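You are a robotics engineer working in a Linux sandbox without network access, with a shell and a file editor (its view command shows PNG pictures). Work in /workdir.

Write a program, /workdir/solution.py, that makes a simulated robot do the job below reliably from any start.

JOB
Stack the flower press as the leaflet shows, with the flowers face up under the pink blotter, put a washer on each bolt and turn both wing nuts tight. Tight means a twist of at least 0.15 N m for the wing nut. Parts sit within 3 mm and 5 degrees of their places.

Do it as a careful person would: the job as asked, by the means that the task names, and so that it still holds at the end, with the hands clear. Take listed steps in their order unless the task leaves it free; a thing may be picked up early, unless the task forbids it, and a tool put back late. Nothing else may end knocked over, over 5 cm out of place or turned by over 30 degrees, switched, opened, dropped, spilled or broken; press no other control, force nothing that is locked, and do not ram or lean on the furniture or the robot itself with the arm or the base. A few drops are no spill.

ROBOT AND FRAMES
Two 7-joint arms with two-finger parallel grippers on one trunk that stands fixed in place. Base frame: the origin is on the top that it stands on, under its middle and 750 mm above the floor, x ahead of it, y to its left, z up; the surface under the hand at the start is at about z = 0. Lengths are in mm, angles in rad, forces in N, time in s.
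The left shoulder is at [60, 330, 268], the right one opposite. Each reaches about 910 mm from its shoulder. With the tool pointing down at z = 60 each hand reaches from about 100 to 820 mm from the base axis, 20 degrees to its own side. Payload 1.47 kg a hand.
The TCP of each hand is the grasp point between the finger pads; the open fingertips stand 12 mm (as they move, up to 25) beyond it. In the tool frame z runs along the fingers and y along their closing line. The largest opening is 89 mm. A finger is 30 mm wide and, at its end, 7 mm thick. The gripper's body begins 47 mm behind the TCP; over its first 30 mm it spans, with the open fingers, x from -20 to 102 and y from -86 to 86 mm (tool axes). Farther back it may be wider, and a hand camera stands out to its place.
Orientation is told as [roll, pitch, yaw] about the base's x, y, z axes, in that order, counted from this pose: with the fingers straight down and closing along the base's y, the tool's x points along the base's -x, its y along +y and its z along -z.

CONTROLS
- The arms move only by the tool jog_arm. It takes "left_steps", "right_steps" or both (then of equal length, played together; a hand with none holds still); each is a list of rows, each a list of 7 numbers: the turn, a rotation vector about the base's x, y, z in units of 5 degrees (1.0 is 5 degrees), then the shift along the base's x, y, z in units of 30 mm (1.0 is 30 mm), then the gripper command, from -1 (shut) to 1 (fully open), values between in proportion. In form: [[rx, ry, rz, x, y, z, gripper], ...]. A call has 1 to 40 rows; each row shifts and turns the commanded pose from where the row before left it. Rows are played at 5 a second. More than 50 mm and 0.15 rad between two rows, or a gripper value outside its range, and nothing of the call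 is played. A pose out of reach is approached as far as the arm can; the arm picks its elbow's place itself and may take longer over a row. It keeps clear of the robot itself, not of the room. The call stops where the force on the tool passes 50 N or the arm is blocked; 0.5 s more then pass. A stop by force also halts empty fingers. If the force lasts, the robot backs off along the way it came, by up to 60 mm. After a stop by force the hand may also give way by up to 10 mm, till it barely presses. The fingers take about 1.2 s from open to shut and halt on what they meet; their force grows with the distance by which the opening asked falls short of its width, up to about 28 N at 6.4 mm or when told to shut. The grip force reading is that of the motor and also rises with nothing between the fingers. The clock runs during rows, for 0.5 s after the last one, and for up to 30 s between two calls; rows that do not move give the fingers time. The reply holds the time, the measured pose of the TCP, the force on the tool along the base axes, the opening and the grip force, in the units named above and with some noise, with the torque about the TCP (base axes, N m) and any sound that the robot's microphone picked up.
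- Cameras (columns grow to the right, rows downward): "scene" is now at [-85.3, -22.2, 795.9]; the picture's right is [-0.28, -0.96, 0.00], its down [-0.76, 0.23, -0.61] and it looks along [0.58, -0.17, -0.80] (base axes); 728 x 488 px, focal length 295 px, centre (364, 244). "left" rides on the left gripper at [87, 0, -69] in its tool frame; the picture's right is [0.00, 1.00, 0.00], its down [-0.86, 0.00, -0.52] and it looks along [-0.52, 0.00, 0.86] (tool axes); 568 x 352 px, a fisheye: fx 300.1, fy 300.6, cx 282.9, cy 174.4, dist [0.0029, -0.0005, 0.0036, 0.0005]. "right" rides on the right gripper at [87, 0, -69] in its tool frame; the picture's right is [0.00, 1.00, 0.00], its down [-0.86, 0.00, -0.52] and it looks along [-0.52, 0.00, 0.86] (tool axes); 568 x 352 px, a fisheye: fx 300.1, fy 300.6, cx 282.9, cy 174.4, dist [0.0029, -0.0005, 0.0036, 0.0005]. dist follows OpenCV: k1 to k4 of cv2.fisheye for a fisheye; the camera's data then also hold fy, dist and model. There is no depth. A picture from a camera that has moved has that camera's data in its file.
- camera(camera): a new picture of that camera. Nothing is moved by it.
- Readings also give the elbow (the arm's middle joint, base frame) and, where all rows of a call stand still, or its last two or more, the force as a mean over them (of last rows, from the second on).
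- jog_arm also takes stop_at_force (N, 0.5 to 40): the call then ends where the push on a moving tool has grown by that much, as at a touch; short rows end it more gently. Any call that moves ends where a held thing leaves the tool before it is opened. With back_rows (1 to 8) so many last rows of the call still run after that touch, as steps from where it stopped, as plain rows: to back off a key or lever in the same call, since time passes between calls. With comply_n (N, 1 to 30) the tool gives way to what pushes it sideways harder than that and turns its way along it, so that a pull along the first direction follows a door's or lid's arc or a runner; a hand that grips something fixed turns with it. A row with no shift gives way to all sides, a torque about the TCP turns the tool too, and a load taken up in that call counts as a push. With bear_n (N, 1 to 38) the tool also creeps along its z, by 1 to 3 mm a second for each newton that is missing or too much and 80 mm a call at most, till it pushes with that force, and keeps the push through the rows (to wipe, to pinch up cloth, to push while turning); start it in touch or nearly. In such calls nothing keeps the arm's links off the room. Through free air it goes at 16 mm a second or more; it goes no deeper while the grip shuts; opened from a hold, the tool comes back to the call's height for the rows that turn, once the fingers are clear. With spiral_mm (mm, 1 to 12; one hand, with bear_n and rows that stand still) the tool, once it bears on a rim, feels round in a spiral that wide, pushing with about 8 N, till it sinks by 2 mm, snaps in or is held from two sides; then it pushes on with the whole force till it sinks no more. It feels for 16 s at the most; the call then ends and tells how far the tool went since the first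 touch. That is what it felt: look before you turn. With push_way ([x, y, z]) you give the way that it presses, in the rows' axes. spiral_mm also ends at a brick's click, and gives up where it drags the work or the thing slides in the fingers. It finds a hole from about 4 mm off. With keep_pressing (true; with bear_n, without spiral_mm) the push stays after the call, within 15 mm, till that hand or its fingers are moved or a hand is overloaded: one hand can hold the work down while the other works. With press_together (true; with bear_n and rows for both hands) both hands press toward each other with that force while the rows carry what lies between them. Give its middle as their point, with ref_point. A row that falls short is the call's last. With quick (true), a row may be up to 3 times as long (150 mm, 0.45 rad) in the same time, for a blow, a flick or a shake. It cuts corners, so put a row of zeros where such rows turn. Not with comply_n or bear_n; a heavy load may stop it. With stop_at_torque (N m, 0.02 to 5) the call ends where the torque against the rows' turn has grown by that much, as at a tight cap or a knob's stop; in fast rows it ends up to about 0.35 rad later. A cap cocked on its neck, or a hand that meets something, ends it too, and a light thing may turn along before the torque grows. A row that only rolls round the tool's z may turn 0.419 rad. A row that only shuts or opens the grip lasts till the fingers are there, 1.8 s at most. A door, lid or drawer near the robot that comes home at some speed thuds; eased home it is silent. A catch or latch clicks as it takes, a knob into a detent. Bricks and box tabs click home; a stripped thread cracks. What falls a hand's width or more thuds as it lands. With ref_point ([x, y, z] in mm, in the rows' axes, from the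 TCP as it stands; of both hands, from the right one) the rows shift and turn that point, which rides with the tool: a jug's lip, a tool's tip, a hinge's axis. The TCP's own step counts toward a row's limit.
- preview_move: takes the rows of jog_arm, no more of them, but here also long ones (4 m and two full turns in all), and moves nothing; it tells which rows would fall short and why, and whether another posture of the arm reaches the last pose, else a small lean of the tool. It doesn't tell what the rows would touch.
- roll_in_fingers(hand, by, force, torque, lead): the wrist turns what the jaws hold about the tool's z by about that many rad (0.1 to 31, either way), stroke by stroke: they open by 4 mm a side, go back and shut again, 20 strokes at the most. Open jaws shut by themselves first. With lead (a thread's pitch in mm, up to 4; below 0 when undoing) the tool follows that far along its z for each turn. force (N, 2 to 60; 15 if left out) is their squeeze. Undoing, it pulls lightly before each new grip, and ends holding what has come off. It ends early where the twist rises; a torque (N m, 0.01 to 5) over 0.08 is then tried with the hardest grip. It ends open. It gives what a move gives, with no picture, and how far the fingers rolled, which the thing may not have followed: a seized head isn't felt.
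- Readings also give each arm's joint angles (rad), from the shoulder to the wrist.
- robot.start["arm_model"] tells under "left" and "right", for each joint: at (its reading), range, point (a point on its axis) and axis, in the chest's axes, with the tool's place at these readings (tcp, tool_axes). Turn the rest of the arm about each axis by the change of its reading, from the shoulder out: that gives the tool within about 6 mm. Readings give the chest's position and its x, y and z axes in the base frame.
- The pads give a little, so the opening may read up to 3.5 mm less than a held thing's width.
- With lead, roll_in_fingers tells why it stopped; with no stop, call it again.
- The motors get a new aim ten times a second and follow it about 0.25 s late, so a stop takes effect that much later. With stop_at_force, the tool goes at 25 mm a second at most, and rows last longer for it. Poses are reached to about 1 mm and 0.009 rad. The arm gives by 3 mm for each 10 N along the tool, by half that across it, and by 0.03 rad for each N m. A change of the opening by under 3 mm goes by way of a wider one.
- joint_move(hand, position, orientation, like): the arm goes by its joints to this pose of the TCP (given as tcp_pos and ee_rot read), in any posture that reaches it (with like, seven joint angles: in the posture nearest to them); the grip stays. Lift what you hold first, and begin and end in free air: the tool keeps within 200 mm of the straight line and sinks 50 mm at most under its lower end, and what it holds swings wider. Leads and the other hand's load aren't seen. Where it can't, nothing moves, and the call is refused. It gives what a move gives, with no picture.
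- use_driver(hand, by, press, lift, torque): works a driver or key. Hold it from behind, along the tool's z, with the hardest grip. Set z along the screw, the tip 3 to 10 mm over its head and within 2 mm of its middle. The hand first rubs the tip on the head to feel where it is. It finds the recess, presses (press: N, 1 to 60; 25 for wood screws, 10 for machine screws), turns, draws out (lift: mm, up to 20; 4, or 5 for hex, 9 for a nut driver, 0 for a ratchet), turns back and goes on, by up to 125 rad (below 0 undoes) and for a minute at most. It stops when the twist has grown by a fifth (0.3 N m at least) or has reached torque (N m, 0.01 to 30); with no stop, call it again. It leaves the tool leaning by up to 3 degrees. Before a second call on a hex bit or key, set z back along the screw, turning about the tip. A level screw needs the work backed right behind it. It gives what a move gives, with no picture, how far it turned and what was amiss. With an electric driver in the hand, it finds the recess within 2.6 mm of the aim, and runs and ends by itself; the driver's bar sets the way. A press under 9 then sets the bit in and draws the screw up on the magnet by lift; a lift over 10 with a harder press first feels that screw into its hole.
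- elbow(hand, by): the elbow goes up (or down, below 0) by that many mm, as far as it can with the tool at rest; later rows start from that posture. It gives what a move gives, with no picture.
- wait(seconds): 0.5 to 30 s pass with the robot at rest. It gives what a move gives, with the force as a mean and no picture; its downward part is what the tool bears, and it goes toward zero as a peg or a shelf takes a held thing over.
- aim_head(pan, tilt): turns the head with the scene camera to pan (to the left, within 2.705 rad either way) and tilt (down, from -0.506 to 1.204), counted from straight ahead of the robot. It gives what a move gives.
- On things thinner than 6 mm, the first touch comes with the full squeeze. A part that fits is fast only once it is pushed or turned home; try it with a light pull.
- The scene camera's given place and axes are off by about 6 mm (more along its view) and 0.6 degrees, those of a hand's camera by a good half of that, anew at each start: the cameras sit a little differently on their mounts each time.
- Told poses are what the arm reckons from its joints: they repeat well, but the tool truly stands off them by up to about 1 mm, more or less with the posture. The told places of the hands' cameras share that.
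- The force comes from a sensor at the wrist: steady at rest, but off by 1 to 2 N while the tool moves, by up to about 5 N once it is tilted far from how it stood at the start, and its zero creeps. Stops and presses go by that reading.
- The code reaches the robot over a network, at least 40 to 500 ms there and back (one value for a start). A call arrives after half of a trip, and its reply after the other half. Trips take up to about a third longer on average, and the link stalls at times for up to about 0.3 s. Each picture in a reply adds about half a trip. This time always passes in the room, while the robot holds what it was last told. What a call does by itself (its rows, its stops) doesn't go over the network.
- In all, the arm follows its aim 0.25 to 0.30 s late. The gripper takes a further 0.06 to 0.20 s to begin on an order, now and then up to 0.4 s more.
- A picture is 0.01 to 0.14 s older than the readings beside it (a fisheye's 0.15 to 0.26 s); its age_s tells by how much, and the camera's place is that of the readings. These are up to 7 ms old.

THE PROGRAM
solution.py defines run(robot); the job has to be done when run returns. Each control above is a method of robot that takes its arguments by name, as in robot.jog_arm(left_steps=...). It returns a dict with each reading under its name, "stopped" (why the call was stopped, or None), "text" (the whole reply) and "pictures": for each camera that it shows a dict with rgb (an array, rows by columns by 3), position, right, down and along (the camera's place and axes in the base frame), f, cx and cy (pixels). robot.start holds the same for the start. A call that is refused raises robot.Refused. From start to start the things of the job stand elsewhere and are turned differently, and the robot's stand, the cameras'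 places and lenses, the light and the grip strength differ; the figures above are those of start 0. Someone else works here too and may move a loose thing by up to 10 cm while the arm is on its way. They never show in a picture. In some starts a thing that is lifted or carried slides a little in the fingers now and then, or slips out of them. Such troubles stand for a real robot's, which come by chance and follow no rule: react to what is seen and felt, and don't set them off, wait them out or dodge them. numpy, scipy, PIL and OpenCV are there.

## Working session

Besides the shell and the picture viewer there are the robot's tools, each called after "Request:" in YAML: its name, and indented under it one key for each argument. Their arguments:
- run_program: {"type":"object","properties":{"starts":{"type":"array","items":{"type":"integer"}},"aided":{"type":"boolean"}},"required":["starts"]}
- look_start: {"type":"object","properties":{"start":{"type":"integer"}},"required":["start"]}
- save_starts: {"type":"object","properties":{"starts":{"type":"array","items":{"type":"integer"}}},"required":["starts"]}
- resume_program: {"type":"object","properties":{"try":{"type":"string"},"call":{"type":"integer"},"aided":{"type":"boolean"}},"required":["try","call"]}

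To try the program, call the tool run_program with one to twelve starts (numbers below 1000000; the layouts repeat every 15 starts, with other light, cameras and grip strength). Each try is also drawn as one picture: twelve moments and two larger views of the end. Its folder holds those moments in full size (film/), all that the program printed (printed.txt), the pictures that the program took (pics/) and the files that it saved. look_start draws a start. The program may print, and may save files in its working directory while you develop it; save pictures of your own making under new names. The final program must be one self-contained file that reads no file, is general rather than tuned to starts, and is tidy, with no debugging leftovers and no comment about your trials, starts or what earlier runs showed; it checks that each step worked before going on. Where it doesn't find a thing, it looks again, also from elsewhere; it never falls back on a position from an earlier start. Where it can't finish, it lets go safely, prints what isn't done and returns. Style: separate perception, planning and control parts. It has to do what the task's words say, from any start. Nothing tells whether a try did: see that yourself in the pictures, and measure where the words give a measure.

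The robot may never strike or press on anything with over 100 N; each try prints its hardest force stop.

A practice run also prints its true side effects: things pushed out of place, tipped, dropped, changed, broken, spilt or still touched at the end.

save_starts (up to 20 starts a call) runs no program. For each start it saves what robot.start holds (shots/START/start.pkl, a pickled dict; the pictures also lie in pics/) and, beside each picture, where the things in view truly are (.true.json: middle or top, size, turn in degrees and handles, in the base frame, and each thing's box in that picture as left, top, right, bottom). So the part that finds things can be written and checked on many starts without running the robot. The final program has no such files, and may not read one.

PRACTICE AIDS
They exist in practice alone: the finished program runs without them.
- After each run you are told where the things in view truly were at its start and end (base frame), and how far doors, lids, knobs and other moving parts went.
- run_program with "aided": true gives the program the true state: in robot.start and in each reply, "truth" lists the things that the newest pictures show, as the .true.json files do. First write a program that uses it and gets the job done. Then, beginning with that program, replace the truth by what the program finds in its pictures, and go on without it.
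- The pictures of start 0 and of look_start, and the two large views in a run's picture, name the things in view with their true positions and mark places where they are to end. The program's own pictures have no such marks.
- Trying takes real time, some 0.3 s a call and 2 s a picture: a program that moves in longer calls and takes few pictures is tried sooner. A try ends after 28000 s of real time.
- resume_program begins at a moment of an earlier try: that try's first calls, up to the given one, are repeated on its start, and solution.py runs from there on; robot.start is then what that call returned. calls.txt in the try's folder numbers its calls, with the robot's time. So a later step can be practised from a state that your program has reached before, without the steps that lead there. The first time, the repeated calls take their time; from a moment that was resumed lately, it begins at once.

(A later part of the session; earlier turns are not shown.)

```bash
cd /workdir && cat src/00_head.py src/10_camera.py
```

```text
"""Assemble the flower press and tighten its wing nuts.

Lengths are in mm and angles in rad. The world frame is the robot's base frame with the table at z = 0.
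A part's frame has its origin in the middle of its underside, x along its length and z up.
The hand frame has its origin in the TCP, x away from the camera, y along the closing line and z up the fingers.
"""
from copy import copy
from dataclasses import dataclass, replace
from functools import partial
from itertools import product

import cv2
import numpy as np
from scipy.optimize import least_squares
from scipy.spatial.transform import Rotation

# ======================================================================================================================
# The kit
# ======================================================================================================================

SIZES = {
    "base": (150.0, 52.0, 14.0),
    "spacer": (148.0, 50.0, 4.0),
    "flower blotter": (148.0, 50.0, 4.0),
    "pink blotter": (148.0, 50.0, 4.0),
    "top": (150.0, 52.0, 9.0),
    "washer": (18.0, 18.0, 4.0),
    "nut": (32.0, 12.4, 17.0),
}
LEAFLET_ORDER = ("spacer", "flower blotter", "pink blotter", "spacer", "top")
PLATES = frozenset(LEAFLET_ORDER)
KIT = LEAFLET_ORDER + ("washer", "washer", "nut", "nut")
ENDS = (1, -1)

BOLT_X, BOLT_RADIUS, BOLT_TIP_RADIUS, BOLT_TOP = 62.0, 3.0, 2.1, 54.0
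PLATE_HOLE, WASHER_HOLE, NUT_HOLE = 3.5, 3.3, 3.2
HUB_RADIUS, HUB_HEIGHT, WING_THICKNESS = 6.1, 8.0, 3.1
WING_OUTLINE = ((5.3, 2.0), (9.0, 3.0), (13.0, 6.5), (15.7, 10.5), (16.0, 13.5), (15.0, 16.0), (13.0, 17.0),
                (11.0, 16.8), (9.5, 15.0), (5.3, 8.0))

BASE_FACE = 13.2
LEAFLET_WIDTH, LEAFLET_LENGTH, LEAFLET_LEAN = 420.0, 297.0, np.radians(27)

TABLE_EDGE = 640.0
MAT_SIZE = (250.0, 570.0, 8.0)
MAT_TOP = MAT_SIZE[2]
PLATE_REST = 16.0
PLATE_SEATS = ((-86.0, -195.0), (0.0, -195.0), (86.0, -195.0), (-86.0, 195.0), (0.0, 195.0))
MAT_FIXTURES = (
    [((x - 20, y + dy - 4, MAT_TOP), (x + 20, y + dy + 4, PLATE_REST)) for x, y in PLATE_SEATS for dy in (-40, 40)]
    + [((82, y - 3, MAT_TOP), (88, y + 3, 16)) for y in (160, 230)]
    + [((64.5, y - 5.5, MAT_TOP), (75.5, y + 5.5, 15)) for y in (-50, 50)]
    + [((68, y - 2, 15), (72, y + 2, 21)) for y in (-50, 50)]
)

UP = np.array([0.0, 0.0, 1.0])


class Trouble(Exception):
    """A step did not work; the caller may try it again."""


# ======================================================================================================================
# Geometry
# ======================================================================================================================

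def frame(x=0.0, y=0.0, z=0.0, roll=0.0, pitch=0.0, yaw=0.0):
    pose = np.eye(4)
    pose[:3, :3] = Rotation.from_euler("xyz", [roll, pitch, yaw]).as_matrix()
    pose[:3, 3] = x, y, z
    return pose


LEFTWARD = frame(yaw=np.pi / 2)


def nudge(six):
    """The pose that a shift and a rotation vector give."""
    pose = np.eye(4)
    pose[:3, :3] = cv2.Rodrigues(np.asarray(six[3:6], float))[0]
    pose[:3, 3] = six[:3]
    return pose


def shifted(pose, dx=0.0, dy=0.0, dz=0.0):
    """The pose moved along the world's axes."""
    return frame(dx, dy, dz) @ pose


def turned(pose, pivot, rotation_vector):
    """The pose turned about a point, with the rotation given along the world's axes."""
    return frame(*pivot) @ nudge(np.concatenate([np.zeros(3), rotation_vector])) @ frame(*-np.asarray(pivot)) @ pose


def inverse(pose):
    return np.linalg.inv(pose)


def carry(pose, points):
    return np.asarray(points, float) @ pose[:3, :3].T + pose[:3, 3]


def unit(vectors):
    return vectors / (np.linalg.norm(vectors, axis=-1, keepdims=True) + 1e-12)


def angle_between(a, b):
    return float(np.arccos(np.clip(a @ b, -1, 1)))


def yaw_of(pose):
    return float(np.arctan2(pose[1, 0], pose[0, 0]))


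def tilt_of(pose):
    return angle_between(pose[:3, 2], UP)


def levelled(pose, z=None):
    return frame(pose[0, 3], pose[1, 3], pose[2, 3] if z is None else z, yaw=yaw_of(pose))


def at_height(pose, z):
    return shifted(pose, dz=z - pose[2, 3])


def facing_as(pose, other):
    """Of the two equal poses of a part that looks the same after half a turn, the one nearer to `other`."""
    return pose if pose[:3, 0] @ other[:3, 0] >= 0 else pose @ frame(yaw=np.pi)


def apart(a, b):
    """The horizontal distance between two poses."""
    return float(np.hypot(*(a[:2, 3] - b[:2, 3])))


def wrap(angle, period=2 * np.pi):
    return (angle + period / 2) % period - period / 2


def ring(count, start=0.0, end=2 * np.pi):
    """Level unit vectors spread evenly over an arc."""
    angles = start + (np.arange(count) + 0.5) * (end - start) / count
    return np.stack([np.cos(angles), np.sin(angles), np.zeros(count)], 1)


def box_corners(low, high):
    return np.array([[x, y, z] for x in (low[0], high[0]) for y in (low[1], high[1]) for z in (low[2], high[2])], float)


def box_points(low, high, spacing=3.5):
    """Points spread over the surface of a box."""
    ticks = [np.linspace(a, b, int((b - a) / spacing) + 2) for a, b in zip(low, high)]
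    points = np.stack(np.meshgrid(*ticks), -1).reshape(-1, 3)
    return points[np.any((points == low) | (points == high), 1)]


def is_behind(pose, box, eye, points):
    """Whether a box at this pose stands between the eye and each point."""
    eye, points = carry(inverse(pose), eye), carry(inverse(pose), points)
    cuts = [(np.array(corner) - eye) / (points - eye + 1e-9) for corner in box]
    return np.minimum(*cuts).max(-1) < np.minimum(np.maximum(*cuts).min(-1), 1)


def box_of(kind):
    length, width, height = SIZES[kind]
    return (-length / 2, -width / 2, 0.0), (length / 2, width / 2, height)


def finger_length(opening):
    """How far the fingertips stand beyond the TCP."""
    return float(np.interp(opening, [0, 18, 30, 40, 50, 60, 75, 89], [24.7, 25.1, 24.9, 24.1, 22.9, 21.1, 17.3, 12.2]))


def finger_boxes(opening):
    """Boxes (low, high) in the hand frame that enclose the fingers and their linkages."""
    half, tip = opening / 2, -finger_length(opening)
    sections = ((15, half, half + 7, tip, tip + 18), (15, half, half + 15, tip + 18, tip + 42),
                (21, half + 3, half + 24, tip + 36, tip + 52), (24, half + 3, max(half + 42, 60), tip + 48, 77))
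    boxes = []
    for depth, inner, outer, bottom, top in sections:
        boxes.append(((-depth, inner, bottom), (depth, outer, top)))
        boxes.append(((-depth, -outer, bottom), (depth, -inner, top)))
    return boxes


def gripper_boxes(opening):
    """The fingers, the camera with its bracket, the gripper's body and the wrist."""
    return finger_boxes(opening) + [((-104, -25, 47), (0, 25, 110)), ((-40, -55, 47), (40, 55, 160)),
                                    ((-60, -60, 160), (60, 60, 300))]


# ======================================================================================================================
# Perception: cameras and edge fitting
# ======================================================================================================================

USUAL_MAT_TONE = np.array([-0.28, 0.14], np.float32)


def tones_of(colours):
    """Colours as the logarithms of red over green and of green over blue, which do not change with the light."""
    return -np.diff(np.log(np.maximum(colours, 0) + 4), axis=-1)


class View:
    """A picture with its camera model. `mount` corrects the told pose of the camera.

    `tones` are counted from the tone of the green mat, which takes out the camera's colour cast.
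    `screen` is a thing that may stand in the way of what is looked for.
    """

    def __init__(self, picture, mount):
        self.image = cv2.GaussianBlur(np.asarray(picture["rgb"], np.float32), (0, 0), 0.7)
        self.image *= 150 / max(np.percentile(self.image[::4, ::4], 80), 20)
        self.tones = tones_of(self.image)
        green = (self.tones[..., 0] < -0.15) & (self.tones[..., 1] > 0) & (self.image[..., 1] > 40)
        self.tones -= np.median(self.tones[green], 0) if green.mean() > 0.02 else USUAL_MAT_TONE
        self.focal = np.array([picture["f"], picture.get("fy", picture["f"])], float)
        self.centre = np.array([picture["cx"], picture["cy"]], float)
        self.fisheye = np.asarray(picture["dist"], float)
        u, _, vt = np.linalg.svd(np.stack([picture["right"], picture["down"], picture["along"]], 1))
        self.told = np.eye(4)
        self.told[:3, :3], self.told[:3, 3] = u @ vt, picture["position"]
        self.pose = self.told @ mount
        self.clear = np.zeros(self.image.shape[:2], np.uint8)
        self.clear[3:-3, 3:-3] = 1
        self.screen = None

    def copy(self):
        view = copy(self)
        view.clear = self.clear.copy()
        return view

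    @property
    def eye(self):
        return self.pose[:3, 3]

    def _stretch(self, angle):
        return 1 + np.polyval(np.append(self.fisheye[::-1], 0), angle ** 2)

    def project(self, points, pose=None):
        pose = self.pose if pose is None else pose
        local = (points - pose[:3, 3]) @ pose[:3, :3]
        radius = np.hypot(local[..., 0], local[..., 1]) + 1e-9
        angle = np.arctan2(radius, local[..., 2])
        return local[..., :2] * (angle * self._stretch(angle) / radius)[..., None] * self.focal + self.centre

    def rays(self, pixels):
        flat = (np.asarray(pixels, float) - self.centre) / self.focal
        radius = np.linalg.norm(flat, axis=-1, keepdims=True) + 1e-12
        angle = radius
        for _ in range(6):
            angle = radius / self._stretch(angle)
        return np.concatenate([flat * np.sin(angle) / radius, np.cos(angle)], -1) @ self.pose[:3, :3].T

    def on_level(self, pixels, z):
        """Where the pixels' rays meet the level z."""
        rays = self.rays(pixels)
        return self.eye + rays * (z - self.eye[2]) / np.minimum(rays[..., 2:], -1e-3)

    def sample(self, pixels, image=None, how=cv2.INTER_LINEAR):
        image = self.image if image is None else image
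        grid = np.asarray(pixels, np.float32)
        flat = grid if grid.ndim == 3 else grid.reshape(1, -1, 2)
        values = cv2.remap(image, flat, None, how, borderMode=cv2.BORDER_REPLICATE)
        return values.reshape(grid.shape[:-1] + image.shape[2:])

    def shows(self, pixels):
        return self.sample(pixels, self.clear, cv2.INTER_NEAREST) > 0

    def sees(self, points):
        shown = self.shows(self.project(points))
        return shown if self.screen is None else shown & ~self.screen.hides(self.eye, points)

    def hide(self, pose, boxes, margin=2):
        """Mark the pixels that these boxes cover."""
        share = np.linspace(0, 1, 5)[:, None, None, None]
        for low, high in boxes:
            corners = carry(pose, box_corners(low, high))
            points = (corners[:, None] * share + corners[None] * (1 - share)).reshape(-1, 3)
            hull = cv2.convexHull(np.round(self.project(points)).astype(np.int32))
            cv2.fillConvexPoly(self.clear, hull, 0)
            cv2.polylines(self.clear, [hull], True, 0, 2 * margin + 1)


@dataclass
class Outline:
    """Sample points on a part's edges, in the part's frame.

    `plain` points to the side on which the picture is of one colour; the edge is the first step met from there.
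    """
    points: np.ndarray
    tangents: np.ndarray
    plain: np.ndarray
    weights: np.ndarray

    @staticmethod
    def of(points, tangents, plain, weights=1.0):
        points = np.asarray(points, float)
        return Outline(points, np.broadcast_to(tangents, points.shape), np.broadcast_to(plain, points.shape),
                       np.broadcast_to(weights, len(points)))

    def __add__(self, other):
        return Outline(*(np.concatenate([a, b]) for a, b in zip(vars(self).values(), vars(other).values())))

    def only(self, chosen):
        return Outline(*(values[chosen] for values in vars(self).values()))


NO_OUTLINE = Outline.of(np.zeros((0, 3)), UP, UP)


def face_edges(points, outward, eye):
    """Edges of a level top face. Those above a wall that the camera sees are less sharp and count less."""
    wall_seen = np.sum(unit(eye - points) * outward, 1) > 0.03
    return Outline.of(points, np.cross(UP, outward), -outward, np.where(wall_seen, 0.4, 1.0))


def rectangle_outline(size, eye, up=UP):
    """The edges of a board's face. A wall that a tilt turns `up` is lit like the face and shows only its lower edge."""
    length, width, height = size
    along, across = np.linspace(-0.47, 0.47, 22) * length, np.linspace(-0.42, 0.42, 10) * width
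    points = [(x, side * width / 2, height) for side in (-1, 1) for x in along]
    points += [(side * length / 2, y, height) for side in (-1, 1) for y in across]
    outward = [(0, side, 0) for side in (-1, 1) for _ in along] + [(side, 0, 0) for side in (-1, 1) for _ in across]
    edges = face_edges(np.array(points), np.array(outward, float), eye)
    lit = (edges.weights < 1) & (edges.plain @ up < -0.4)
    return replace(edges, points=edges.points - np.outer(lit, height * UP), weights=np.where(lit, 1, edges.weights))


def hole_outline(centre, radius, eye):
    return face_edges(centre + ring(16) * radius, -ring(16), eye)


def plate_outline(kind, eye, up):
    size = SIZES[kind]
    outline = rectangle_outline(size, eye, up)
    for side in (-1, 1):
        outline += hole_outline(np.array([side * BOLT_X, 0, size[2]]), PLATE_HOLE, eye)
    return outline


def washer_outline(eye):
    top = SIZES["washer"][2] * UP
    return face_edges(top + ring(36) * SIZES["washer"][0] / 2, ring(36), eye) + hole_outline(top, WASHER_HOLE, eye)


def standing_washer_outline(eye):
    """The edges of a washer's rim. Those that do not border on the part of the rim that is seen count less."""
    diameter, _, height = SIZES["washer"]
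    outline, outward = NO_OUTLINE, ring(36)
    for z, way in ((0, -1), (height, 1)):
        points = outward * diameter / 2 + z * UP
        sight = unit(eye - points)
        rim_seen, face_seen = np.sum(sight * outward, 1) > 0.15, way * sight[:, 2] > 0.2
        edges = Outline.of(points, np.cross(UP, outward), way * UP, np.where(rim_seen, 1.0, 0.3))
        outline += edges.only(rim_seen | face_seen)
    return outline


def bolt_outline(x, foot, eye):
    """The silhouette of a bolt that stands free from the height `foot` up."""
    axis = np.array([x, 0.0, 0.0])
    away = (axis - eye) * [1, 1, 0]
    distance = np.linalg.norm(away)
    heading = np.arctan2(away[1], away[0])
    arc = ring(9, heading - np.pi / 2, heading + np.pi / 2)
    shoulder, tip = (axis + arc * radius + z * UP for radius, z in
                     ((BOLT_RADIUS, BOLT_TOP - BOLT_RADIUS + BOLT_TIP_RADIUS), (BOLT_TIP_RADIUS, BOLT_TOP)))
    sight = unit(tip - eye)
    tip_stands_out = np.sum(sight * arc, 1) > -sight[:, 2]
    outline = Outline.of(np.where(tip_stands_out[:, None], tip, shoulder), np.cross(UP, arc), arc + UP)
    if distance > 4 * BOLT_RADIUS:
        heights = np.arange(BOLT_TOP - 2, foot + 1, -2.0)[:, None] * UP
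        for side in (-1, 1):
            angle = heading + side * (np.pi / 2 + np.arcsin(BOLT_RADIUS / distance))
            outward = np.array([np.cos(angle), np.sin(angle), 0])
            outline += Outline.of(axis + outward * BOLT_RADIUS + heights, UP, outward)
    return outline


def nut_pieces():
    """The corners of the three convex pieces of a wing nut: its hub and its wings."""
    hub = np.concatenate([ring(24) * HUB_RADIUS + z * UP for z in (0, HUB_HEIGHT)])
    wing = np.array([(x, y, z) for x, z in WING_OUTLINE for y in (-WING_THICKNESS / 2, WING_THICKNESS / 2)])
    return hub, wing, wing * [-1, 1, 1]


NUT_PIECES = nut_pieces()


def nut_outline(eye):
    """The silhouette of a wing nut and the rim of its hole."""
    sight = unit(HUB_HEIGHT * UP - eye)
    right = unit(np.cross(sight, np.eye(3)[np.argmin(np.abs(sight))]))
    axes = np.stack([right, np.cross(sight, right)], 1)

    def flat(points):
        return ((points - eye) @ axes * np.linalg.norm(eye) / ((points - eye) @ sight)[:, None]).astype(np.float32)

    loops = [piece[cv2.convexHull(flat(piece), returnPoints=False)[:, 0]] for piece in NUT_PIECES]

    def uncovered(outline, covers):
        depths = [[cv2.pointPolygonTest(flat(loop), point.tolist(), True) for point in flat(outline.points)]
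                  for loop in covers]
        return outline.only(np.max(depths, 0) < -0.5)

    pieces = []
    for index, loop in enumerate(loops):
        closed = np.concatenate([loop, loop[:1]])
        marks = np.concatenate([[0], np.cumsum(np.linalg.norm(np.diff(flat(closed), axis=0), axis=1))])
        stops = np.arange(0.5, marks[-1], 1.0)
        points = np.stack([np.interp(stops, marks, closed[:, axis]) for axis in range(3)], 1)
        tangents = unit(np.diff(closed, axis=0))[np.searchsorted(marks, stops) - 1]
        outward = unit(np.cross(tangents, sight))
        outward *= np.sign(np.sum(outward * (points - loop.mean(0)), 1, keepdims=True))
        pieces.append(uncovered(Outline.of(points, tangents, outward), loops[:index] + loops[index + 1:]))
    outline = pieces[0] + pieces[1] + pieces[2]
    if abs(sight[2]) > 0.35:
        rim = ring(20) * NUT_HOLE + (HUB_HEIGHT if sight[2] < 0 else 0) * UP
        hole = Outline.of(rim, np.cross(UP, ring(20)), ring(20), 1.5)
        outline += uncovered(hole, loops[1:]) if sight[2] < 0 else hole
    return outline


EDGE_CHANNELS = np.array([[0.2, 0.2, 0.2], [0.9, -0.9, 0.0], [0.5, 0.5, -1.0]], np.float32)


@dataclass
class Matches:
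    """Model points with the places in one view where their edges were found."""
    view: View
    points: np.ndarray
    pixels: np.ndarray
    normals: np.ndarray
    weights: np.ndarray
    visible: float

    def errors(self, pose, camera=None):
        return np.sum((self.view.project(carry(pose, self.points), camera) - self.pixels) * self.normals, 1)


def match_edges(view, outline, pose, reach):
    """Search for each edge across its predicted place, up to `reach` pixels to either side."""
    pixels = view.project(carry(pose, outline.points))
    along = unit(view.project(carry(pose, outline.points + 0.1 * outline.tangents)) - pixels)
    normals = along[:, ::-1] * [-1, 1]
    plain = view.project(carry(pose, outline.points + 0.1 * outline.plain)) - pixels
    normals *= -np.sign(np.sum(normals * plain, 1, keepdims=True))
    steps = np.arange(-reach - 1, reach + 1.01, 0.25)
    lines = pixels[:, None] + normals[:, None] * steps[None, :, None]
    profile = sum(view.sample(lines + along[:, None] * side, how=cv2.INTER_CUBIC) for side in (-0.8, 0, 0.8)) / 3
    slope = np.linalg.norm((profile[:, 4:] - profile[:, :-4]) @ EDGE_CHANNELS.T, axis=2)
    before, here, after = slope[:, :-4], slope[:, 2:-2], slope[:, 4:]
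    peaks = (here >= slope[:, 1:-3]) & (here > slope[:, 3:-1]) & (here > 3.5) & view.shows(lines[:, 4:-4])
    strength = np.where(peaks, here, 0)
    if reach > 3:
        best = np.argmax(strength * np.exp(-0.5 * (steps[4:-4] / reach) ** 2), 1)
    else:
        best = np.argmax(strength >= 0.45 * strength.max(1, keepdims=True), 1)
    at = np.arange(len(best)), best
    bend = np.minimum(before[at] - 2 * here[at] + after[at], -1e-6)
    offsets = steps[4:-4][best] + np.clip(0.25 * (before[at] - after[at]) / bend, -0.25, 0.25)
    visible = view.sees(carry(pose, outline.points))
    found = visible & peaks[at]
    return Matches(view, outline.points[found], (pixels + normals * offsets[:, None])[found], normals[found],
                   outline.weights[found], float(outline.weights[visible].sum()))


@dataclass
class Fit:
    """A fitted pose; `support` is the share of the visible outline that was found, `seen` how much was visible."""
    pose: np.ndarray
    support: float
    seen: float
    matches: list


def softened(errors, scale):
    """Residuals whose squares give the Cauchy loss."""
    return np.sign(errors) * np.sqrt(np.log1p((errors / scale) ** 2))


def level_slack(shift, turn):
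    """The slack of a pose that is known to be level and whose height is known."""
    return shift, shift, 1e-3, 1e-5, 1e-5, turn


def fit_outline(views, outline_of, guess, slack, reaches=(10, 6, 3, 2.5, 2)):
    """Fit a pose to the edges in the views. `slack` holds the expected errors of the guess along and about its axes."""
    slack = np.asarray(slack, float)
    pose, change, matches = guess, np.zeros(6), []
    for reach in reaches:
        matches = [match_edges(view, outline_of(carry(inverse(pose), view.eye)), pose, reach) for view in views]
        scale = max(0.4, reach / 5)

        def residuals(trial):
            moved = guess @ nudge(trial * slack)
            return np.concatenate([softened(m.errors(moved), scale) * np.sqrt(m.weights) for m in matches] + [trial])

        change = least_squares(residuals, change, method="lm", max_nfev=200).x
        pose = guess @ nudge(change * slack)
    seen = sum(m.visible for m in matches)
    found = sum(m.weights[np.abs(m.errors(pose)) < 0.9].sum() for m in matches)
    return Fit(pose, found / max(seen, 1.0), seen, matches)


def calibrate_mount(fits, rest):
    """The correction of a hand camera's told pose that makes several views of one level part agree.

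    The part's underside lies at the height `rest`, which fixes the camera's height on the hand.
    """
    middle = np.mean([fit.pose[:2, 3] for fit in fits], 0)
    scale = np.array([10, 10, 10, 0.02, 0.02, 0.02])

    def residuals(trial, softness):
        mount, pose = nudge(trial[:6] * scale), frame(trial[6], trial[7], rest, yaw=trial[8])
        rows = [softened(m.errors(pose, m.view.told @ mount), softness) * np.sqrt(m.weights)
                for fit in fits for m in fit.matches]
        return np.concatenate(rows + [trial[:6]])

    solution = np.concatenate([np.zeros(6), middle, [yaw_of(fits[0].pose)]])
    for softness in (20.0, 3.0, 0.8):
        solution = least_squares(residuals, solution, args=(softness,), method="lm").x
    miss = np.median(np.abs(residuals(solution, 100.0)[:-6])) * 100.0
    return nudge(solution[:6] * scale), frame(solution[6], solution[7], rest, yaw=solution[8]), miss
```

```bash
cd /workdir && sed -n 1,330p src/20_find.py
```

```text
# ======================================================================================================================
# Perception: finding the things
# ======================================================================================================================

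NEUTRAL_TONE = np.array([0.29, -0.07], np.float32)
BOARD_FACE, MAX_FACES = (149.0, 51.0), 45
TABLE_AREA = ((200.0, -620.0), (700.0, 720.0))


@dataclass(eq=False)
class Part:
    kind: str
    pose: np.ndarray
    score: float = 1.0

    @property
    def is_board(self):
        return self.kind == "base" or self.kind in PLATES

    @property
    def on_edge(self):
        return self.kind == "washer" and tilt_of(self.pose) > np.radians(50)

    def outline(self, eye):
        if self.is_board:
            return plate_outline(self.kind, eye, self.pose[2, :3])
        if self.kind == "nut":
            return nut_outline(eye)
        return standing_washer_outline(eye) if self.on_edge else washer_outline(eye)

    def points(self):
        """Points that stand for the part's body, in the world's frame."""
        if self.kind == "washer":
            return carry(self.pose, np.concatenate([ring(16) * SIZES["washer"][0] / 2 + z * UP for z in (0, 4)]))
        return carry(self.pose, NUT_FILLING[::3] if self.kind == "nut" else box_points(*box_of(self.kind)))


@dataclass(eq=False)
class Press(Part):
    """The base with what has been put on it. Its ends are 1 and -1, after the sign of their x.

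    `sure`: the last close look found it at this pose.
    """
    layers: int = 0
    washers: frozenset = frozenset()
    nuts: frozenset = frozenset()
    sure: bool = False

    @property
    def top_kind(self):
        return LEAFLET_ORDER[self.layers - 1] if self.layers else "base"

    @property
    def height(self):
        return BASE_FACE + sum(SIZES[kind][2] for kind in LEAFLET_ORDER[:self.layers])

    def built_in(self):
        return LEAFLET_ORDER[:self.layers] + ("washer",) * len(self.washers) + ("nut",) * len(self.nuts)

    def foot(self, end):
        """The height from which this end's bolt stands free."""
        return self.height + (SIZES["washer"][2] if end in self.washers else 0)

    def bolt(self, end, z=BOLT_TOP):
        return carry(self.pose, (end * BOLT_X, 0, z))

    def unevenness(self):
        """How far the worst corner is from resting on the mat."""
        return np.abs(carry(self.pose, box_corners(*box_of("base"))[::2])[:, 2] - MAT_TOP).max()

    def lies_flat(self):
        return self.unevenness() < 2.8

    def is_under(self, points, margin=0.0):
        return np.all(np.abs(carry(inverse(self.pose), points)[..., :2]) < np.array(SIZES["base"][:2]) / 2 + margin, -1)

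    def hides(self, eye, points):
        low, high = box_of("base")
        return is_behind(self.pose, (low, (*high[:2], self.height - 1.5)), eye, points)

    def bolts_outline(self, eye, ends=ENDS):
        return sum((bolt_outline(end * BOLT_X, self.foot(end), eye) for end in ends if end not in self.nuts), NO_OUTLINE)

    def face_outline(self, eye):
        return rectangle_outline((*SIZES[self.top_kind][:2], self.height), eye)

    def outline(self, eye):
        return self.face_outline(eye) + self.bolts_outline(eye)

    def points(self):
        low, high = box_of("base")
        pieces = [box_points(low, (*high[:2], self.height))]
        for end in ENDS:
            radius, top = (16, BOLT_TOP + 14) if end in self.nuts else (BOLT_RADIUS, BOLT_TOP)
            pieces.append(box_points((end * BOLT_X - radius, -radius, self.height), (end * BOLT_X + radius, radius, top)))
        return carry(self.pose, np.concatenate(pieces))


@dataclass
class Scene:
    """What lies on the table. `parts` are the loose ones."""
    mat: np.ndarray
    leaflet: np.ndarray
    press: Press
    parts: list

    def press_is_covered(self):
        """Whether a loose plate reaches over the press."""
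        return any(self.press.is_under(part.points()).any() for part in self.parts if part.is_board)

    def holds_whole_kit(self):
        if self.press is None:
            return False
        kinds = self.press.built_in() + tuple(part.kind for part in self.parts)
        return all(kinds.count(kind) >= KIT.count(kind) for kind in KIT)


def greenness(tones):
    return (np.linalg.norm(tones, axis=-1) < 0.15).astype(np.float32)


def greyness(tones):
    return np.clip(1.75 - np.linalg.norm(tones - NEUTRAL_TONE, axis=-1) / 0.11, 0, 1)


def brassiness(tones):
    return np.clip((tones[..., 1] - 0.5 * tones[..., 0] - 0.08) / 0.14, 0, 1)


def level_grid(low, high, z, cell):
    x, y = np.meshgrid(np.arange(low[0], high[0], cell), np.arange(low[1], high[1], cell))
    return np.stack([x, y, np.full_like(x, z)], -1)


def colour_share(views, points, measure):
    """How well each point has a colour, as a mean over the views that show it, and whether any view does."""
    total = count = 0
    for view in views:
        shown = view.sees(points)
        total, count = total + shown * measure(view.sample(view.project(points), view.tones)), count + shown
    return total / np.maximum(count, 1), count > 0


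def peaks(values, floor, spacing):
    """Indices of the local maxima above `floor`, the highest first."""
    found = np.argwhere((values >= cv2.dilate(values, np.ones((spacing, spacing), np.uint8))) & (values > floor))
    return [tuple(index) for index in sorted(found, key=lambda index: -values[tuple(index)])]


def distinct(parts, spacing):
    """The best of each group of parts that lie at one place."""
    kept = []
    for part in sorted(parts, key=lambda part: -part.score):
        if all(apart(part.pose, other.pose) > spacing for other in kept):
            kept.append(part)
    return kept


def lies_about(mat, part):
    return abs(carry(inverse(mat), part.pose[:3, 3])[1]) < MAT_SIZE[1] / 2 + 150


def find_mat(views):
    """The mat's frame, with x across it and away from the robot, or None."""
    grid = level_grid(*TABLE_AREA, MAT_TOP, 3.0)
    green = cv2.morphologyEx((colour_share(views, grid, greenness)[0] > 0.4).astype(np.uint8), cv2.MORPH_OPEN,
                             np.ones((2, 2), np.uint8))
    _, labels, stats, _ = cv2.connectedComponentsWithStats(cv2.dilate(green, np.ones((9, 9), np.uint8)))
    if len(stats) < 2:
        return None
    inside = (labels == 1 + np.argmax(stats[1:, cv2.CC_STAT_AREA])) & (green > 0)
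    centre, sides, degrees = cv2.minAreaRect(grid[inside][:, :2].astype(np.float32))
    if np.abs(np.sort(sides) - np.sort(MAT_SIZE[:2])).max() > 40:
        return None
    yaw = wrap(np.radians(degrees + (90 if sides[0] > sides[1] else 0)), np.pi)
    return fit_outline(views, lambda eye: rectangle_outline(MAT_SIZE, eye), frame(*centre, yaw=yaw), level_slack(5, 0.02)).pose


def find_leaflet(views, mat):
    """The frame in the middle of the leaflet's foot, with x toward the mat and z up the sheet, or None.

    The white margin along the foot is told from the bare table before it and beside it.
    """
    def whiteness(poses, z):
        line = [(0, y, z) for y in np.linspace(-0.5, 0.5, 60) * LEAFLET_WIDTH]
        grey, shown = colour_share(views, np.array([carry(pose, line) for pose in poses]), greyness)
        return np.where(shown, grey, 0.5).mean(1)

    near_edge = mat[0, 3] - MAT_SIZE[0] / 2
    poses = [frame(x, 0, 0, pitch=-LEAFLET_LEAN, yaw=yaw)
             for x in np.arange(near_edge - 140, near_edge + 30, 2) for yaw in np.radians(np.arange(-15, 16))]
    steps = whiteness(poses, 4) - whiteness(poses, -4)
    poses = [poses[np.argmax(steps)] @ frame(y=y) for y in range(-200, 201, 2)]
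    return poses[np.argmax(whiteness(poses, 4) + whiteness(poses, 8))] if steps.max() > 0.2 else None


def rectangles(view, z, sizes):
    """Where rectangles of these sizes show on the level z: (score, pose of the face, size), the best first."""
    cell = 2.0
    middle = view.on_level(view.centre, z)
    half = max(1.1 * np.linalg.norm(middle - view.eye), 170.0)
    grid = level_grid(middle[:2] - half, middle[:2] + half, z, cell)
    pixels = view.project(grid)
    hidden = cv2.erode(view.shows(pixels).astype(np.uint8), np.ones((3, 3), np.uint8)) == 0
    colours = view.sample(pixels) @ EDGE_CHANNELS.T
    slope_x, slope_y = (cv2.Sobel(colours, cv2.CV_32F, *order) / 8 for order in ((1, 0), (0, 1)))
    xx, xy, yy = (np.sum(a * b, 2) for a, b in ((slope_x, slope_x), (slope_x, slope_y), (slope_y, slope_y)))
    shape, angles = hidden.shape[::-1], np.arange(0, 180, 3)
    scores = np.zeros((len(sizes), len(angles)) + hidden.shape, np.float32)
    for turn, angle in enumerate(angles):
        c, s = float(np.cos(np.radians(angle))), float(np.sin(np.radians(angle)))
        along = np.sqrt(np.maximum(c * c * xx + 2 * c * s * xy + s * s * yy, 0))
        across = np.sqrt(np.maximum(xx + yy - along ** 2, 0))
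        straighten = cv2.getRotationMatrix2D((shape[0] / 2, shape[1] / 2), float(angle), 1)
        flanks, ends = (cv2.dilate(cv2.warpAffine(np.where(hidden, 0.4, np.clip((a - 2 * b - 0.5) / 3, 0, 1)), straighten,
                                                  shape), np.ones(kernel, np.uint8))
                        for a, b, kernel in ((across, along, (3, 1)), (along, across, (1, 5))))
        for index, (length, width) in enumerate(np.round(np.array(sizes) / cell).astype(int)):
            long, short = cv2.blur(flanks, (length - 4, 1)), cv2.blur(ends, (1, width - 4))
            sides = [np.roll(long, width // 2, 0), np.roll(long, width // 2 - width, 0),
                     np.roll(short, length // 2, 1), np.roll(short, length // 2 - length, 1)]
            score = (2 * sides[0] + 2 * sides[1] + sides[2] + sides[3] + 2 * np.minimum(sides[0], sides[1])) / 8
            scores[index, turn] = cv2.warpAffine(score, straighten, shape, flags=cv2.WARP_INVERSE_MAP | cv2.INTER_LINEAR)
    found = []
    for size, by_angle in zip(sizes, scores):
        best = by_angle.max(0)
        for at in peaks(best + 0.01 * cv2.blur(best, (5, 5)), 0.62, 9)[:16]:
            yaw = np.radians(angles[np.argmax(by_angle[:, at[0], at[1]])])
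            found.append((float(best[at]), frame(*grid[at], yaw=yaw), size))
    return sorted(found, key=lambda option: -option[0])


def face_kind(views, face):
    """What the colours on a board's upper face say that it is; a bare brown face counts as a spacer."""
    points = carry(face, level_grid((-50, -16), (51, 17), 0.0, 4.0).reshape(-1, 3))
    samples = [view.sample(pixels, view.tones)[view.shows(pixels)] for view in views for pixels in [view.project(points)]]
    tones = max(samples, key=len)
    if len(tones) < 0.3 * len(points) or greenness(tones).mean() > 0.25:
        return None
    red, yellow = np.median(tones, 0)
    printed = np.percentile(tones[:, 0], 95) > red + 0.12
    if yellow < 0.05 and red > 0.46:
        return "pink blotter"
    if printed:
        return "flower blotter" if yellow < 0.05 else "top"
    return "spacer" if yellow > 0.1 else None


def has_bolts(views, face):
    shares = [colour_share(views, carry(face, [(end * BOLT_X, 0, z) for z in range(5, 24, 2)]), greyness)[0].mean()
              for end in ENDS]
    return max(shares) > 0.45


def board_face(eye):
    return rectangle_outline((*BOARD_FACE, 0), eye)


def fit_leaning_face(views, face):
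    """The best fit of a board's face that may lean any way from this level guess."""
    fits = [fit_outline(views, board_face, face @ frame(roll=roll, pitch=pitch), (6, 6, 8, 0.2, 0.15, 0.1), (12, 7, 3))
            for roll, pitch in ((0.3, 0), (-0.3, 0), (0.65, 0), (-0.65, 0), (0, 0.25), (0, -0.25))]
    return max(fits, key=lambda fit: fit.support)


def find_boards(views, levels, leaning=False):
    """The boards whose upper faces lie about on these levels. A brown board with bolts is told as the base."""
    sizes = [(BOARD_FACE[0], BOARD_FACE[1] * share) for share in ((1, 0.86, 0.72) if leaning else (1,))]
    options = [option for view in views for z in levels for option in rectangles(view, z, sizes)]
    faces, tried = [], []
    for _, face, _ in sorted(options, key=lambda option: -option[0]):
        near = [other.score for other in faces if apart(face, other.pose) < 25]
        if len(tried) >= MAX_FACES or len(near) > 3 or max(near, default=0) > 0.8:
            continue
        if any(np.linalg.norm((face - other)[:3, 3]) < 6 for other in tried) or face_kind(views, face) is None:
            continue
        tried.append(face)
        fit = fit_outline(views, board_face, face, (4, 4, 5, 0.05, 0.05, 0.05))
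        if leaning and fit.support < 0.75:
            fit = max(fit, fit_leaning_face(views, face), key=lambda fit: fit.support)
        kind = face_kind(views, fit.pose)
        if kind and fit.support > 0.5:
            faces.append(Part("base" if kind == "spacer" and has_bolts(views, fit.pose) else kind, fit.pose, fit.support))
    boards = []
    for face in distinct(faces, 20):
        board = (Press if face.kind == "base" else Part)(face.kind, face.pose @ frame(z=-SIZES[face.kind][2]))
        if tilt_of(face.pose) < 0.4:
            fit = fit_outline(views, board.outline, board.pose, (2, 2, 3, 0.05, 0.05, 0.03), (3, 2.5, 2))
        else:
            fit = fit_outline(views, board.outline, board.pose, (3, 4, 4, 0.15, 0.05, 0.03))
        if fit.support > 0.55:
            boards.append(Part(face.kind, fit.pose, fit.support))
    return boards


def blobs(views, measure, radius, floor):
    """Points in space at which a spot of a colour, about `radius` wide, shows in the views."""
    maps = []
    for view in views:
        spread = 0.6 * radius * view.focal[0] / (1.15 * view.eye[2])
        mask = measure(view.tones) * view.clear
        maps.append(cv2.GaussianBlur(mask, (0, 0), spread) - cv2.GaussianBlur(mask, (0, 0), 2.5 * spread))
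    heights = np.arange(0.0, 72.0)
    spots = []
    for view, values in zip(views, maps):
        for row, column in peaks(values, floor, 9)[:12]:
            line = np.array([view.on_level((column, row), z) for z in heights])
            total = count = 0
            for other, other_values in zip(views, maps):
                shown = other.sees(line)
                total, count = total + shown * other.sample(other.project(line), other_values), count + shown
            scores = total / (count + 0.3) - 1e-4 * np.abs(heights - 14)
            point = line[np.argmax(scores)]
            if scores.max() > 0.7 * floor and np.all((TABLE_AREA[0] < point[:2]) & (point[:2] < TABLE_AREA[1])):
                spots.append(Part("spot", frame(*point), float(scores.max())))
    return distinct(spots, 1.6 * radius)


def find_washers(views):
    washers = []
    for spot in blobs(views, greyness, 9.0, 0.2):
        fit = fit_outline(views, washer_outline, shifted(spot.pose, dz=-3), (2, 2, 4, 0.1, 0.1, 1e-5), (5, 3, 2.5, 2))
        face = carry(fit.pose, ring(12) * 6 + SIZES["washer"][2] * UP)
        if fit.support > 0.5 and colour_share(views, face, greyness)[0].mean() > 0.6:
            washers.append(Part("washer", fit.pose, fit.support))
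    return distinct(washers, 12)
```

```bash
cd /workdir && sed -n 331,600p src/20_find.py
```

```text
def fit_standing_washer(views, top):
    """A washer on its edge whose highest point is about here. Its faces mirror the ground; its upper rim is grey."""
    diameter, _, height = SIZES["washer"]
    rim = ring(9, 0.8, np.pi - 0.8) * diameter / 2 + height / 2 * UP
    beside = np.concatenate([rim + way * height * 1.3 * UP for way in (-1, 1)] + [rim[[0, -1]] * (2.4, 0.5, 1)])
    washers = []
    for roll, yaw in np.radians([*product([90], range(0, 180, 20)), *product([60], range(0, 360, 30))]):
        start = frame(*top, roll=roll, yaw=yaw) @ frame(0, 1.5 - diameter / 2, -height / 2)
        fit = fit_outline(views, standing_washer_outline, start, (1.5, 3, 1.5, 0.04, 0.2, 1e-5), (4, 3, 2.5, 2))
        on_rim, around = (colour_share(views, carry(fit.pose, points), greyness)[0].mean() for points in (rim, beside))
        washers.append(Part("washer", fit.pose, (fit.support + on_rim - around) / 2))
    return max(washers, key=lambda washer: washer.score)


def find_standing_washers(views, mat, press):
    bolts = [frame(*press.bolt(end)) for end in ENDS] if press else []
    washers = [fit_standing_washer(views, spot.pose[:3, 3]) for spot in blobs(views, greyness, 6.0, 0.2)
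               if lies_about(mat, spot) and all(apart(spot.pose, bolt) > 5.5 for bolt in bolts)]
    return [washer for washer in washers if washer.score > 0.52]


def nut_filling():
    """Points that fill a wing nut."""
    points = np.mgrid[-16.2:17:1.2, -6:7:1.2, 0.4:17:1.2].reshape(3, -1).T
    radius = np.hypot(points[:, 0], points[:, 1])
    outline = np.array(WING_OUTLINE, np.float32)
    in_hub = (radius > NUT_HOLE) & (radius < HUB_RADIUS) & (points[:, 2] < HUB_HEIGHT)
    in_wing = np.array([cv2.pointPolygonTest(outline, (abs(x), z), False) >= 0 for x, _, z in points.tolist()])
    return points[in_hub | (in_wing & (np.abs(points[:, 1]) < WING_THICKNESS / 2))]


def all_turns():
    """Rotations spread over all ways in which a wing nut can lie."""
    turns = []
    for tilt in np.radians(np.arange(0, 181, 18)):
        for way in np.linspace(0, np.pi, max(1, round(10 * np.sin(tilt))), endpoint=False):
            turns += [Rotation.from_euler("zyz", [way, tilt, yaw]).as_matrix() for yaw in np.radians(np.arange(0, 360, 15))]
    return np.array(turns)


NUT_FILLING, NUT_TURNS = nut_filling(), all_turns()
NUT_MIDDLE = np.array([0.0, 0.0, 7.0])


def nut_overlaps(views, middle, turns):
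    """How well the silhouettes of a nut at `middle`, turned in each of these ways, cover the brass in the views."""
    cell, count = 1.5, 30
    ticks = (np.arange(count) + 0.5 - count / 2) * cell
    common = either = 0
    for view in views:
        sight = unit(middle - view.eye)
        right = unit(np.cross(view.pose[:3, 1], sight))
        axes = np.stack([right, np.cross(sight, right)], 1)
        points = middle + np.stack(np.meshgrid(ticks, ticks), -1).reshape(-1, 2) @ axes.T
        shown = view.sees(points + 12 * unit(view.eye - points)).astype(np.float32)
        brass = brassiness(view.sample(view.project(points), view.tones)) * shown
        cells = ((NUT_FILLING - NUT_MIDDLE) @ (turns.transpose(0, 2, 1) @ axes) / cell + count / 2).astype(int)
        covered = np.zeros((len(turns), count * count), np.float32)
        covered[np.arange(len(turns))[:, None], cells[..., 1] * count + cells[..., 0]] = 1
        common, either = common + covered @ brass, either + covered @ (shown - brass) + brass.sum()
    return common / np.maximum(either, 1)


def nut_pose(middle, turn):
    pose = frame(*middle)
    pose[:3, :3] = turn
    return pose @ frame(*-NUT_MIDDLE)


def find_nuts(views):
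    """The nuts, with their rough poses."""
    nuts = []
    for spot in blobs(views, brassiness, 11.0, 0.2):
        overlaps = nut_overlaps(views, spot.pose[:3, 3], NUT_TURNS) + 0.05 * NUT_TURNS[:, 2, 2]
        if overlaps.max() > 0.35:
            nuts.append(Part("nut", nut_pose(spot.pose[:3, 3], NUT_TURNS[np.argmax(overlaps)]), float(overlaps.max())))
    return nuts


def best_nut_middle(views, middle):
    """The place near this one at which a nut, however it lies, covers the brass best."""
    for step in (5, 5, 4, 3, 3, 2):
        places = middle + step * np.concatenate([np.zeros((1, 3)), np.eye(3), -np.eye(3)])
        middle = max(places, key=lambda place: nut_overlaps(views, place, NUT_TURNS[::2]).max())
    return middle


def fit_nut(views, middle):
    """The exact pose of a nut from close views: the likeliest ways of lying are fitted and compared."""
    overlaps = nut_overlaps(views, middle, NUT_TURNS)
    starts = [NUT_TURNS[np.argmax(overlaps + NUT_TURNS[:, 2, 2] * 10)]]
    for turn in NUT_TURNS[np.argsort(-overlaps)[:60]]:
        relative = np.abs((np.array(starts).transpose(0, 2, 1) @ turn)[:, 0, 0]), np.array(starts)[:, :, 2] @ turn[:, 2]
        if len(starts) < 7 and np.minimum(*relative).max() < np.cos(0.5):
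            starts.append(turn)
    nuts = []
    for turn in starts:
        fit = fit_outline(views, nut_outline, nut_pose(middle, turn), (2, 2, 2, 0.2, 0.2, 0.2), (7, 5, 3, 2.5, 2))
        overlap = nut_overlaps(views, carry(fit.pose, NUT_MIDDLE), fit.pose[None, :3, :3])[0]
        nuts.append(Part("nut", fit.pose, (fit.support + overlap) / 2))
    return max(nuts, key=lambda nut: nut.score)


def press_among(boards, before):
    """The press, and the boards that are not its upper face. A press that has not moved is kept as it was known."""
    on_top = "base" if before is None or before.top_kind == "spacer" else before.top_kind
    press, loose = before, []
    for board in boards:
        face = board.pose @ frame(z=SIZES[board.kind][2])
        if board.kind != on_top:
            kind = "spacer" if board.kind == "base" else board.kind
            loose.append(Part(kind, face @ frame(z=-SIZES[kind][2]), board.score))
        elif before is None:
            press = Press("base", face @ frame(z=-BASE_FACE))
        elif not before.sure:
            askew = abs(wrap(yaw_of(face) - yaw_of(before.pose), np.pi))
            if apart(face, before.pose) > 6 or askew > 0.08 or not before.lies_flat():
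                press = replace(before, pose=facing_as(face, before.pose) @ frame(z=-before.height))
    return press, loose


def without_surplus(parts, press):
    """The parts less the doubtful ones that the kit cannot hold."""
    built_in = press.built_in() if press else ()
    kept = []
    for part in sorted(parts, key=lambda part: -part.score):
        count = built_in.count(part.kind) + sum(other.kind == part.kind for other in kept)
        if part.score > 0.75 or count < KIT.count(part.kind):
            kept.append(part)
    return kept


def read_scene(views, before, thorough=False):
    """Everything on the table. What the views do not show of the mat, the leaflet and the press is kept from before."""
    views = [view.copy() for view in views]
    mat = find_mat(views)
    if mat is None and before is None:
        return None
    mat = before.mat if mat is None else mat
    leaflet = find_leaflet(views, mat)
    if leaflet is not None:
        for view in views:
            view.hide(leaflet, [((0, -LEAFLET_WIDTH / 2, z), (0, LEAFLET_WIDTH / 2, z + 50)) for z in range(0, 250, 50)])
    elif before is not None:
        leaflet = before.leaflet
    press = before.press if before else None
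    levels = [18.0] + ([MAT_TOP + press.height] if press and press.layers > 1 else [])
    press, parts = press_among(find_boards(views, (14.0, 30.0, 46.0, 62.0) if thorough else levels, thorough), press)
    for view in views:
        view.screen = press
        for part in parts + ([press] if press else []):
            if getattr(part, "top_kind", part.kind) == "flower blotter":
                low, high = box_of("flower blotter")
                view.hide(part.pose, [(low, (*high[:2], getattr(part, "height", high[2])))])
    washers = distinct(find_washers(views) + (find_standing_washers(views, mat, press) if thorough else []), 12)
    for small, ends in ((washers, press.washers if press else ()), (find_nuts(views), press.nuts if press else ())):
        parts += [part for part in small if all(apart(part.pose, frame(*press.bolt(end))) > 12 for end in ends)]
    parts = [part for part in parts if lies_about(mat, part)]
    return Scene(mat, leaflet, press, without_surplus(parts, press))


def straightened(views, part, tolerance, height_slack):
    """The part fitted once more as level, if its length rises by less than `tolerance`."""
    if tilt_of(part.pose) * SIZES[part.kind][0] > tolerance:
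        return part
    slack = (1, 1, height_slack, 1e-5, 1e-5, 1e-5 if part.kind == "washer" else 0.03)
    return replace(part, pose=fit_outline(views, part.outline, levelled(part.pose), slack, (3, 2)).pose)


def fit_part(views, part):
    """A part with its exact pose from close views, or None if it is not about where it was."""
    if part.kind == "nut":
        middles = [carry(nut.pose, NUT_MIDDLE) for nut in find_nuts(views) if apart(nut.pose, part.pose) < 25]
        found = fit_nut(views, middles[0]) if middles else None
        if found and found.score < 0.72:
            others = [fit_nut(views, best_nut_middle(views, start)) for start in (middles[0], part.points().mean(0))]
            found = max([found, *others], key=lambda nut: nut.score)
    elif part.on_edge:
        found = fit_standing_washer(views, max(part.points(), key=lambda point: point[2]))
    else:
        slack = (3, 3, 3, 0.15, 0.15, 1e-5) if part.kind == "washer" else (3, 3, 3, 0.05, 0.05, 0.05)
        fit = fit_outline(views, part.outline, part.pose, slack)
        found = replace(part, pose=fit.pose, score=fit.support)
    if found is None or found.score < 0.55:
        return None
    return straightened(views, found, 5.0 if part.kind == "nut" else 3.0, 1.0)


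def fit_level_plate(view, plate):
    """A plate's fit in one view of a camera whose place is known only roughly."""
    starts = [levelled(plate.pose) @ frame(x, y) for x, y in product((0, -9, 9), repeat=2)]
    fits = [fit_outline([view], plate.outline, start, (10, 10, 10, 0.01, 0.01, 0.1), (12, 6, 3, 2)) for start in starts]
    return max(fits, key=lambda fit: fit.support)


def fit_held(view, part, hand):
    """A part between the fingers of a hand at the pose `hand`, followed if it has slid or swung, or None."""
    steady = {"washer": (1.5, 1.5, 0.2, 0.02, 0.02, 1e-5), "nut": (1, 2, 0.5, 0.08, 0.03, 0.05)}.get(
        part.kind, (2, 1, 1.5, 0.03, 0.05, 0.03))
    fit = fit_outline([view], part.outline, part.pose, steady, (6, 3, 2.5, 2))
    if fit.support < 0.76 or apart(fit.pose, part.pose) > 2:
        loose = np.maximum(steady, (2, 2, 2, 0.05, 0.05, 0)) * (1, 1, 1, 2, 2, 1)
        starts = [turned(shifted(part.pose, *(hand[:3, :3] @ (along, 0, down))), part.pose[:3, 3], hand[:3, 1] * swing)
                  for along, down, swing in product((0, -7, 7), (0, -4), (0, -0.2, 0.2))]
        slid = max((fit_outline([view], part.outline, start, loose) for start in starts), key=lambda fit: fit.support)
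        fit = slid if slid.support > fit.support + 0.12 else fit
    if fit.support < 0.5:
        return None
    return straightened([view], replace(part, pose=fit.pose, score=fit.support), 2.5, 0.2)


def fit_bolts(views, press, ends):
    """The press's pose from its bolts alone, or None."""
    fit = fit_outline(views, lambda eye: press.bolts_outline(eye, ends), levelled(press.pose, MAT_TOP),
                      level_slack(2, 0.02 if len(ends) > 1 else 1e-5), (7, 5, 3, 2.5, 2))
    return fit.pose if fit.support > 0.5 and fit.seen > 12 else None


def fit_seated_nut(views, press, end):
    """The pose of the nut that sits upright on this end's bolt, or None."""
    turns = np.array([frame(yaw=yaw)[:3, :3] for yaw in np.radians(np.arange(0, 180, 6))])
    fits = []
    for z in np.linspace(press.height + SIZES["washer"][2], BOLT_TOP - 3, 4):
        middle = press.bolt(end, z + NUT_MIDDLE[2])
        overlaps = nut_overlaps(views, middle, turns)
        if overlaps.max() > 0.15:
            start = nut_pose(middle, turns[np.argmax(overlaps)])
            fits.append(fit_outline(views, nut_outline, start, (2, 2, 2, 1e-5, 1e-5, 0.1), (7, 5, 3, 2.5, 2)))
    fits = [fit for fit in fits if fit.support > 0.5 and apart(fit.pose, frame(*press.bolt(end))) < 4.5]
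    return max(fits, key=lambda fit: fit.support).pose if fits else None


def read_press(views, press):
    """The press from close views, with one layer more if they show one, or None if it is not flat on the mat there."""
    before = levelled(press.pose, MAT_TOP)
    faces = [face for _, face, _ in rectangles(views[0], MAT_TOP + press.height, [BOARD_FACE])]
    starts = [before] + [at_height(facing_as(face, before), MAT_TOP) for face in faces if apart(face, before) < 40][:2]
    options = []
    for layers, start in product(range(press.layers, min(press.layers + 1, len(LEAFLET_ORDER)) + 1), starts):
        option = replace(press, layers=layers, sure=True)
        fit = fit_outline(views, option.face_outline, start, (3, 3, 3, 0.01, 0.02, 0.05))
        option.pose = fit.pose
        kind = face_kind(views, option.pose @ frame(z=option.height))
        if kind == (option.top_kind if layers else "spacer") and fit.support > 0.55 and option.lies_flat():
            level = fit_outline(views, option.face_outline, levelled(fit.pose, MAT_TOP), level_slack(2, 0.03), (3, 2))
            option.score = (fit.support + level.support - 0.15 * option.unevenness()) / 2
            options.append(option)
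    if not options:
        return None
    found = max(options, key=lambda option: option.score)
    found.pose = fit_outline(views, found.outline, levelled(found.pose, MAT_TOP), level_slack(1, 0.02), (3, 2)).pose
    if found.layers == len(LEAFLET_ORDER):
        found.nuts = frozenset(end for end in ENDS if fit_seated_nut(views, found, end) is not None)
        rings = {end: found.bolt(end, found.height + SIZES["washer"][2]) + ring(24) * 7.0 for end in ENDS}
        found.washers |= {end for end in ENDS if colour_share(views, rings[end], greyness)[0].mean() > 0.6}
    return found
```

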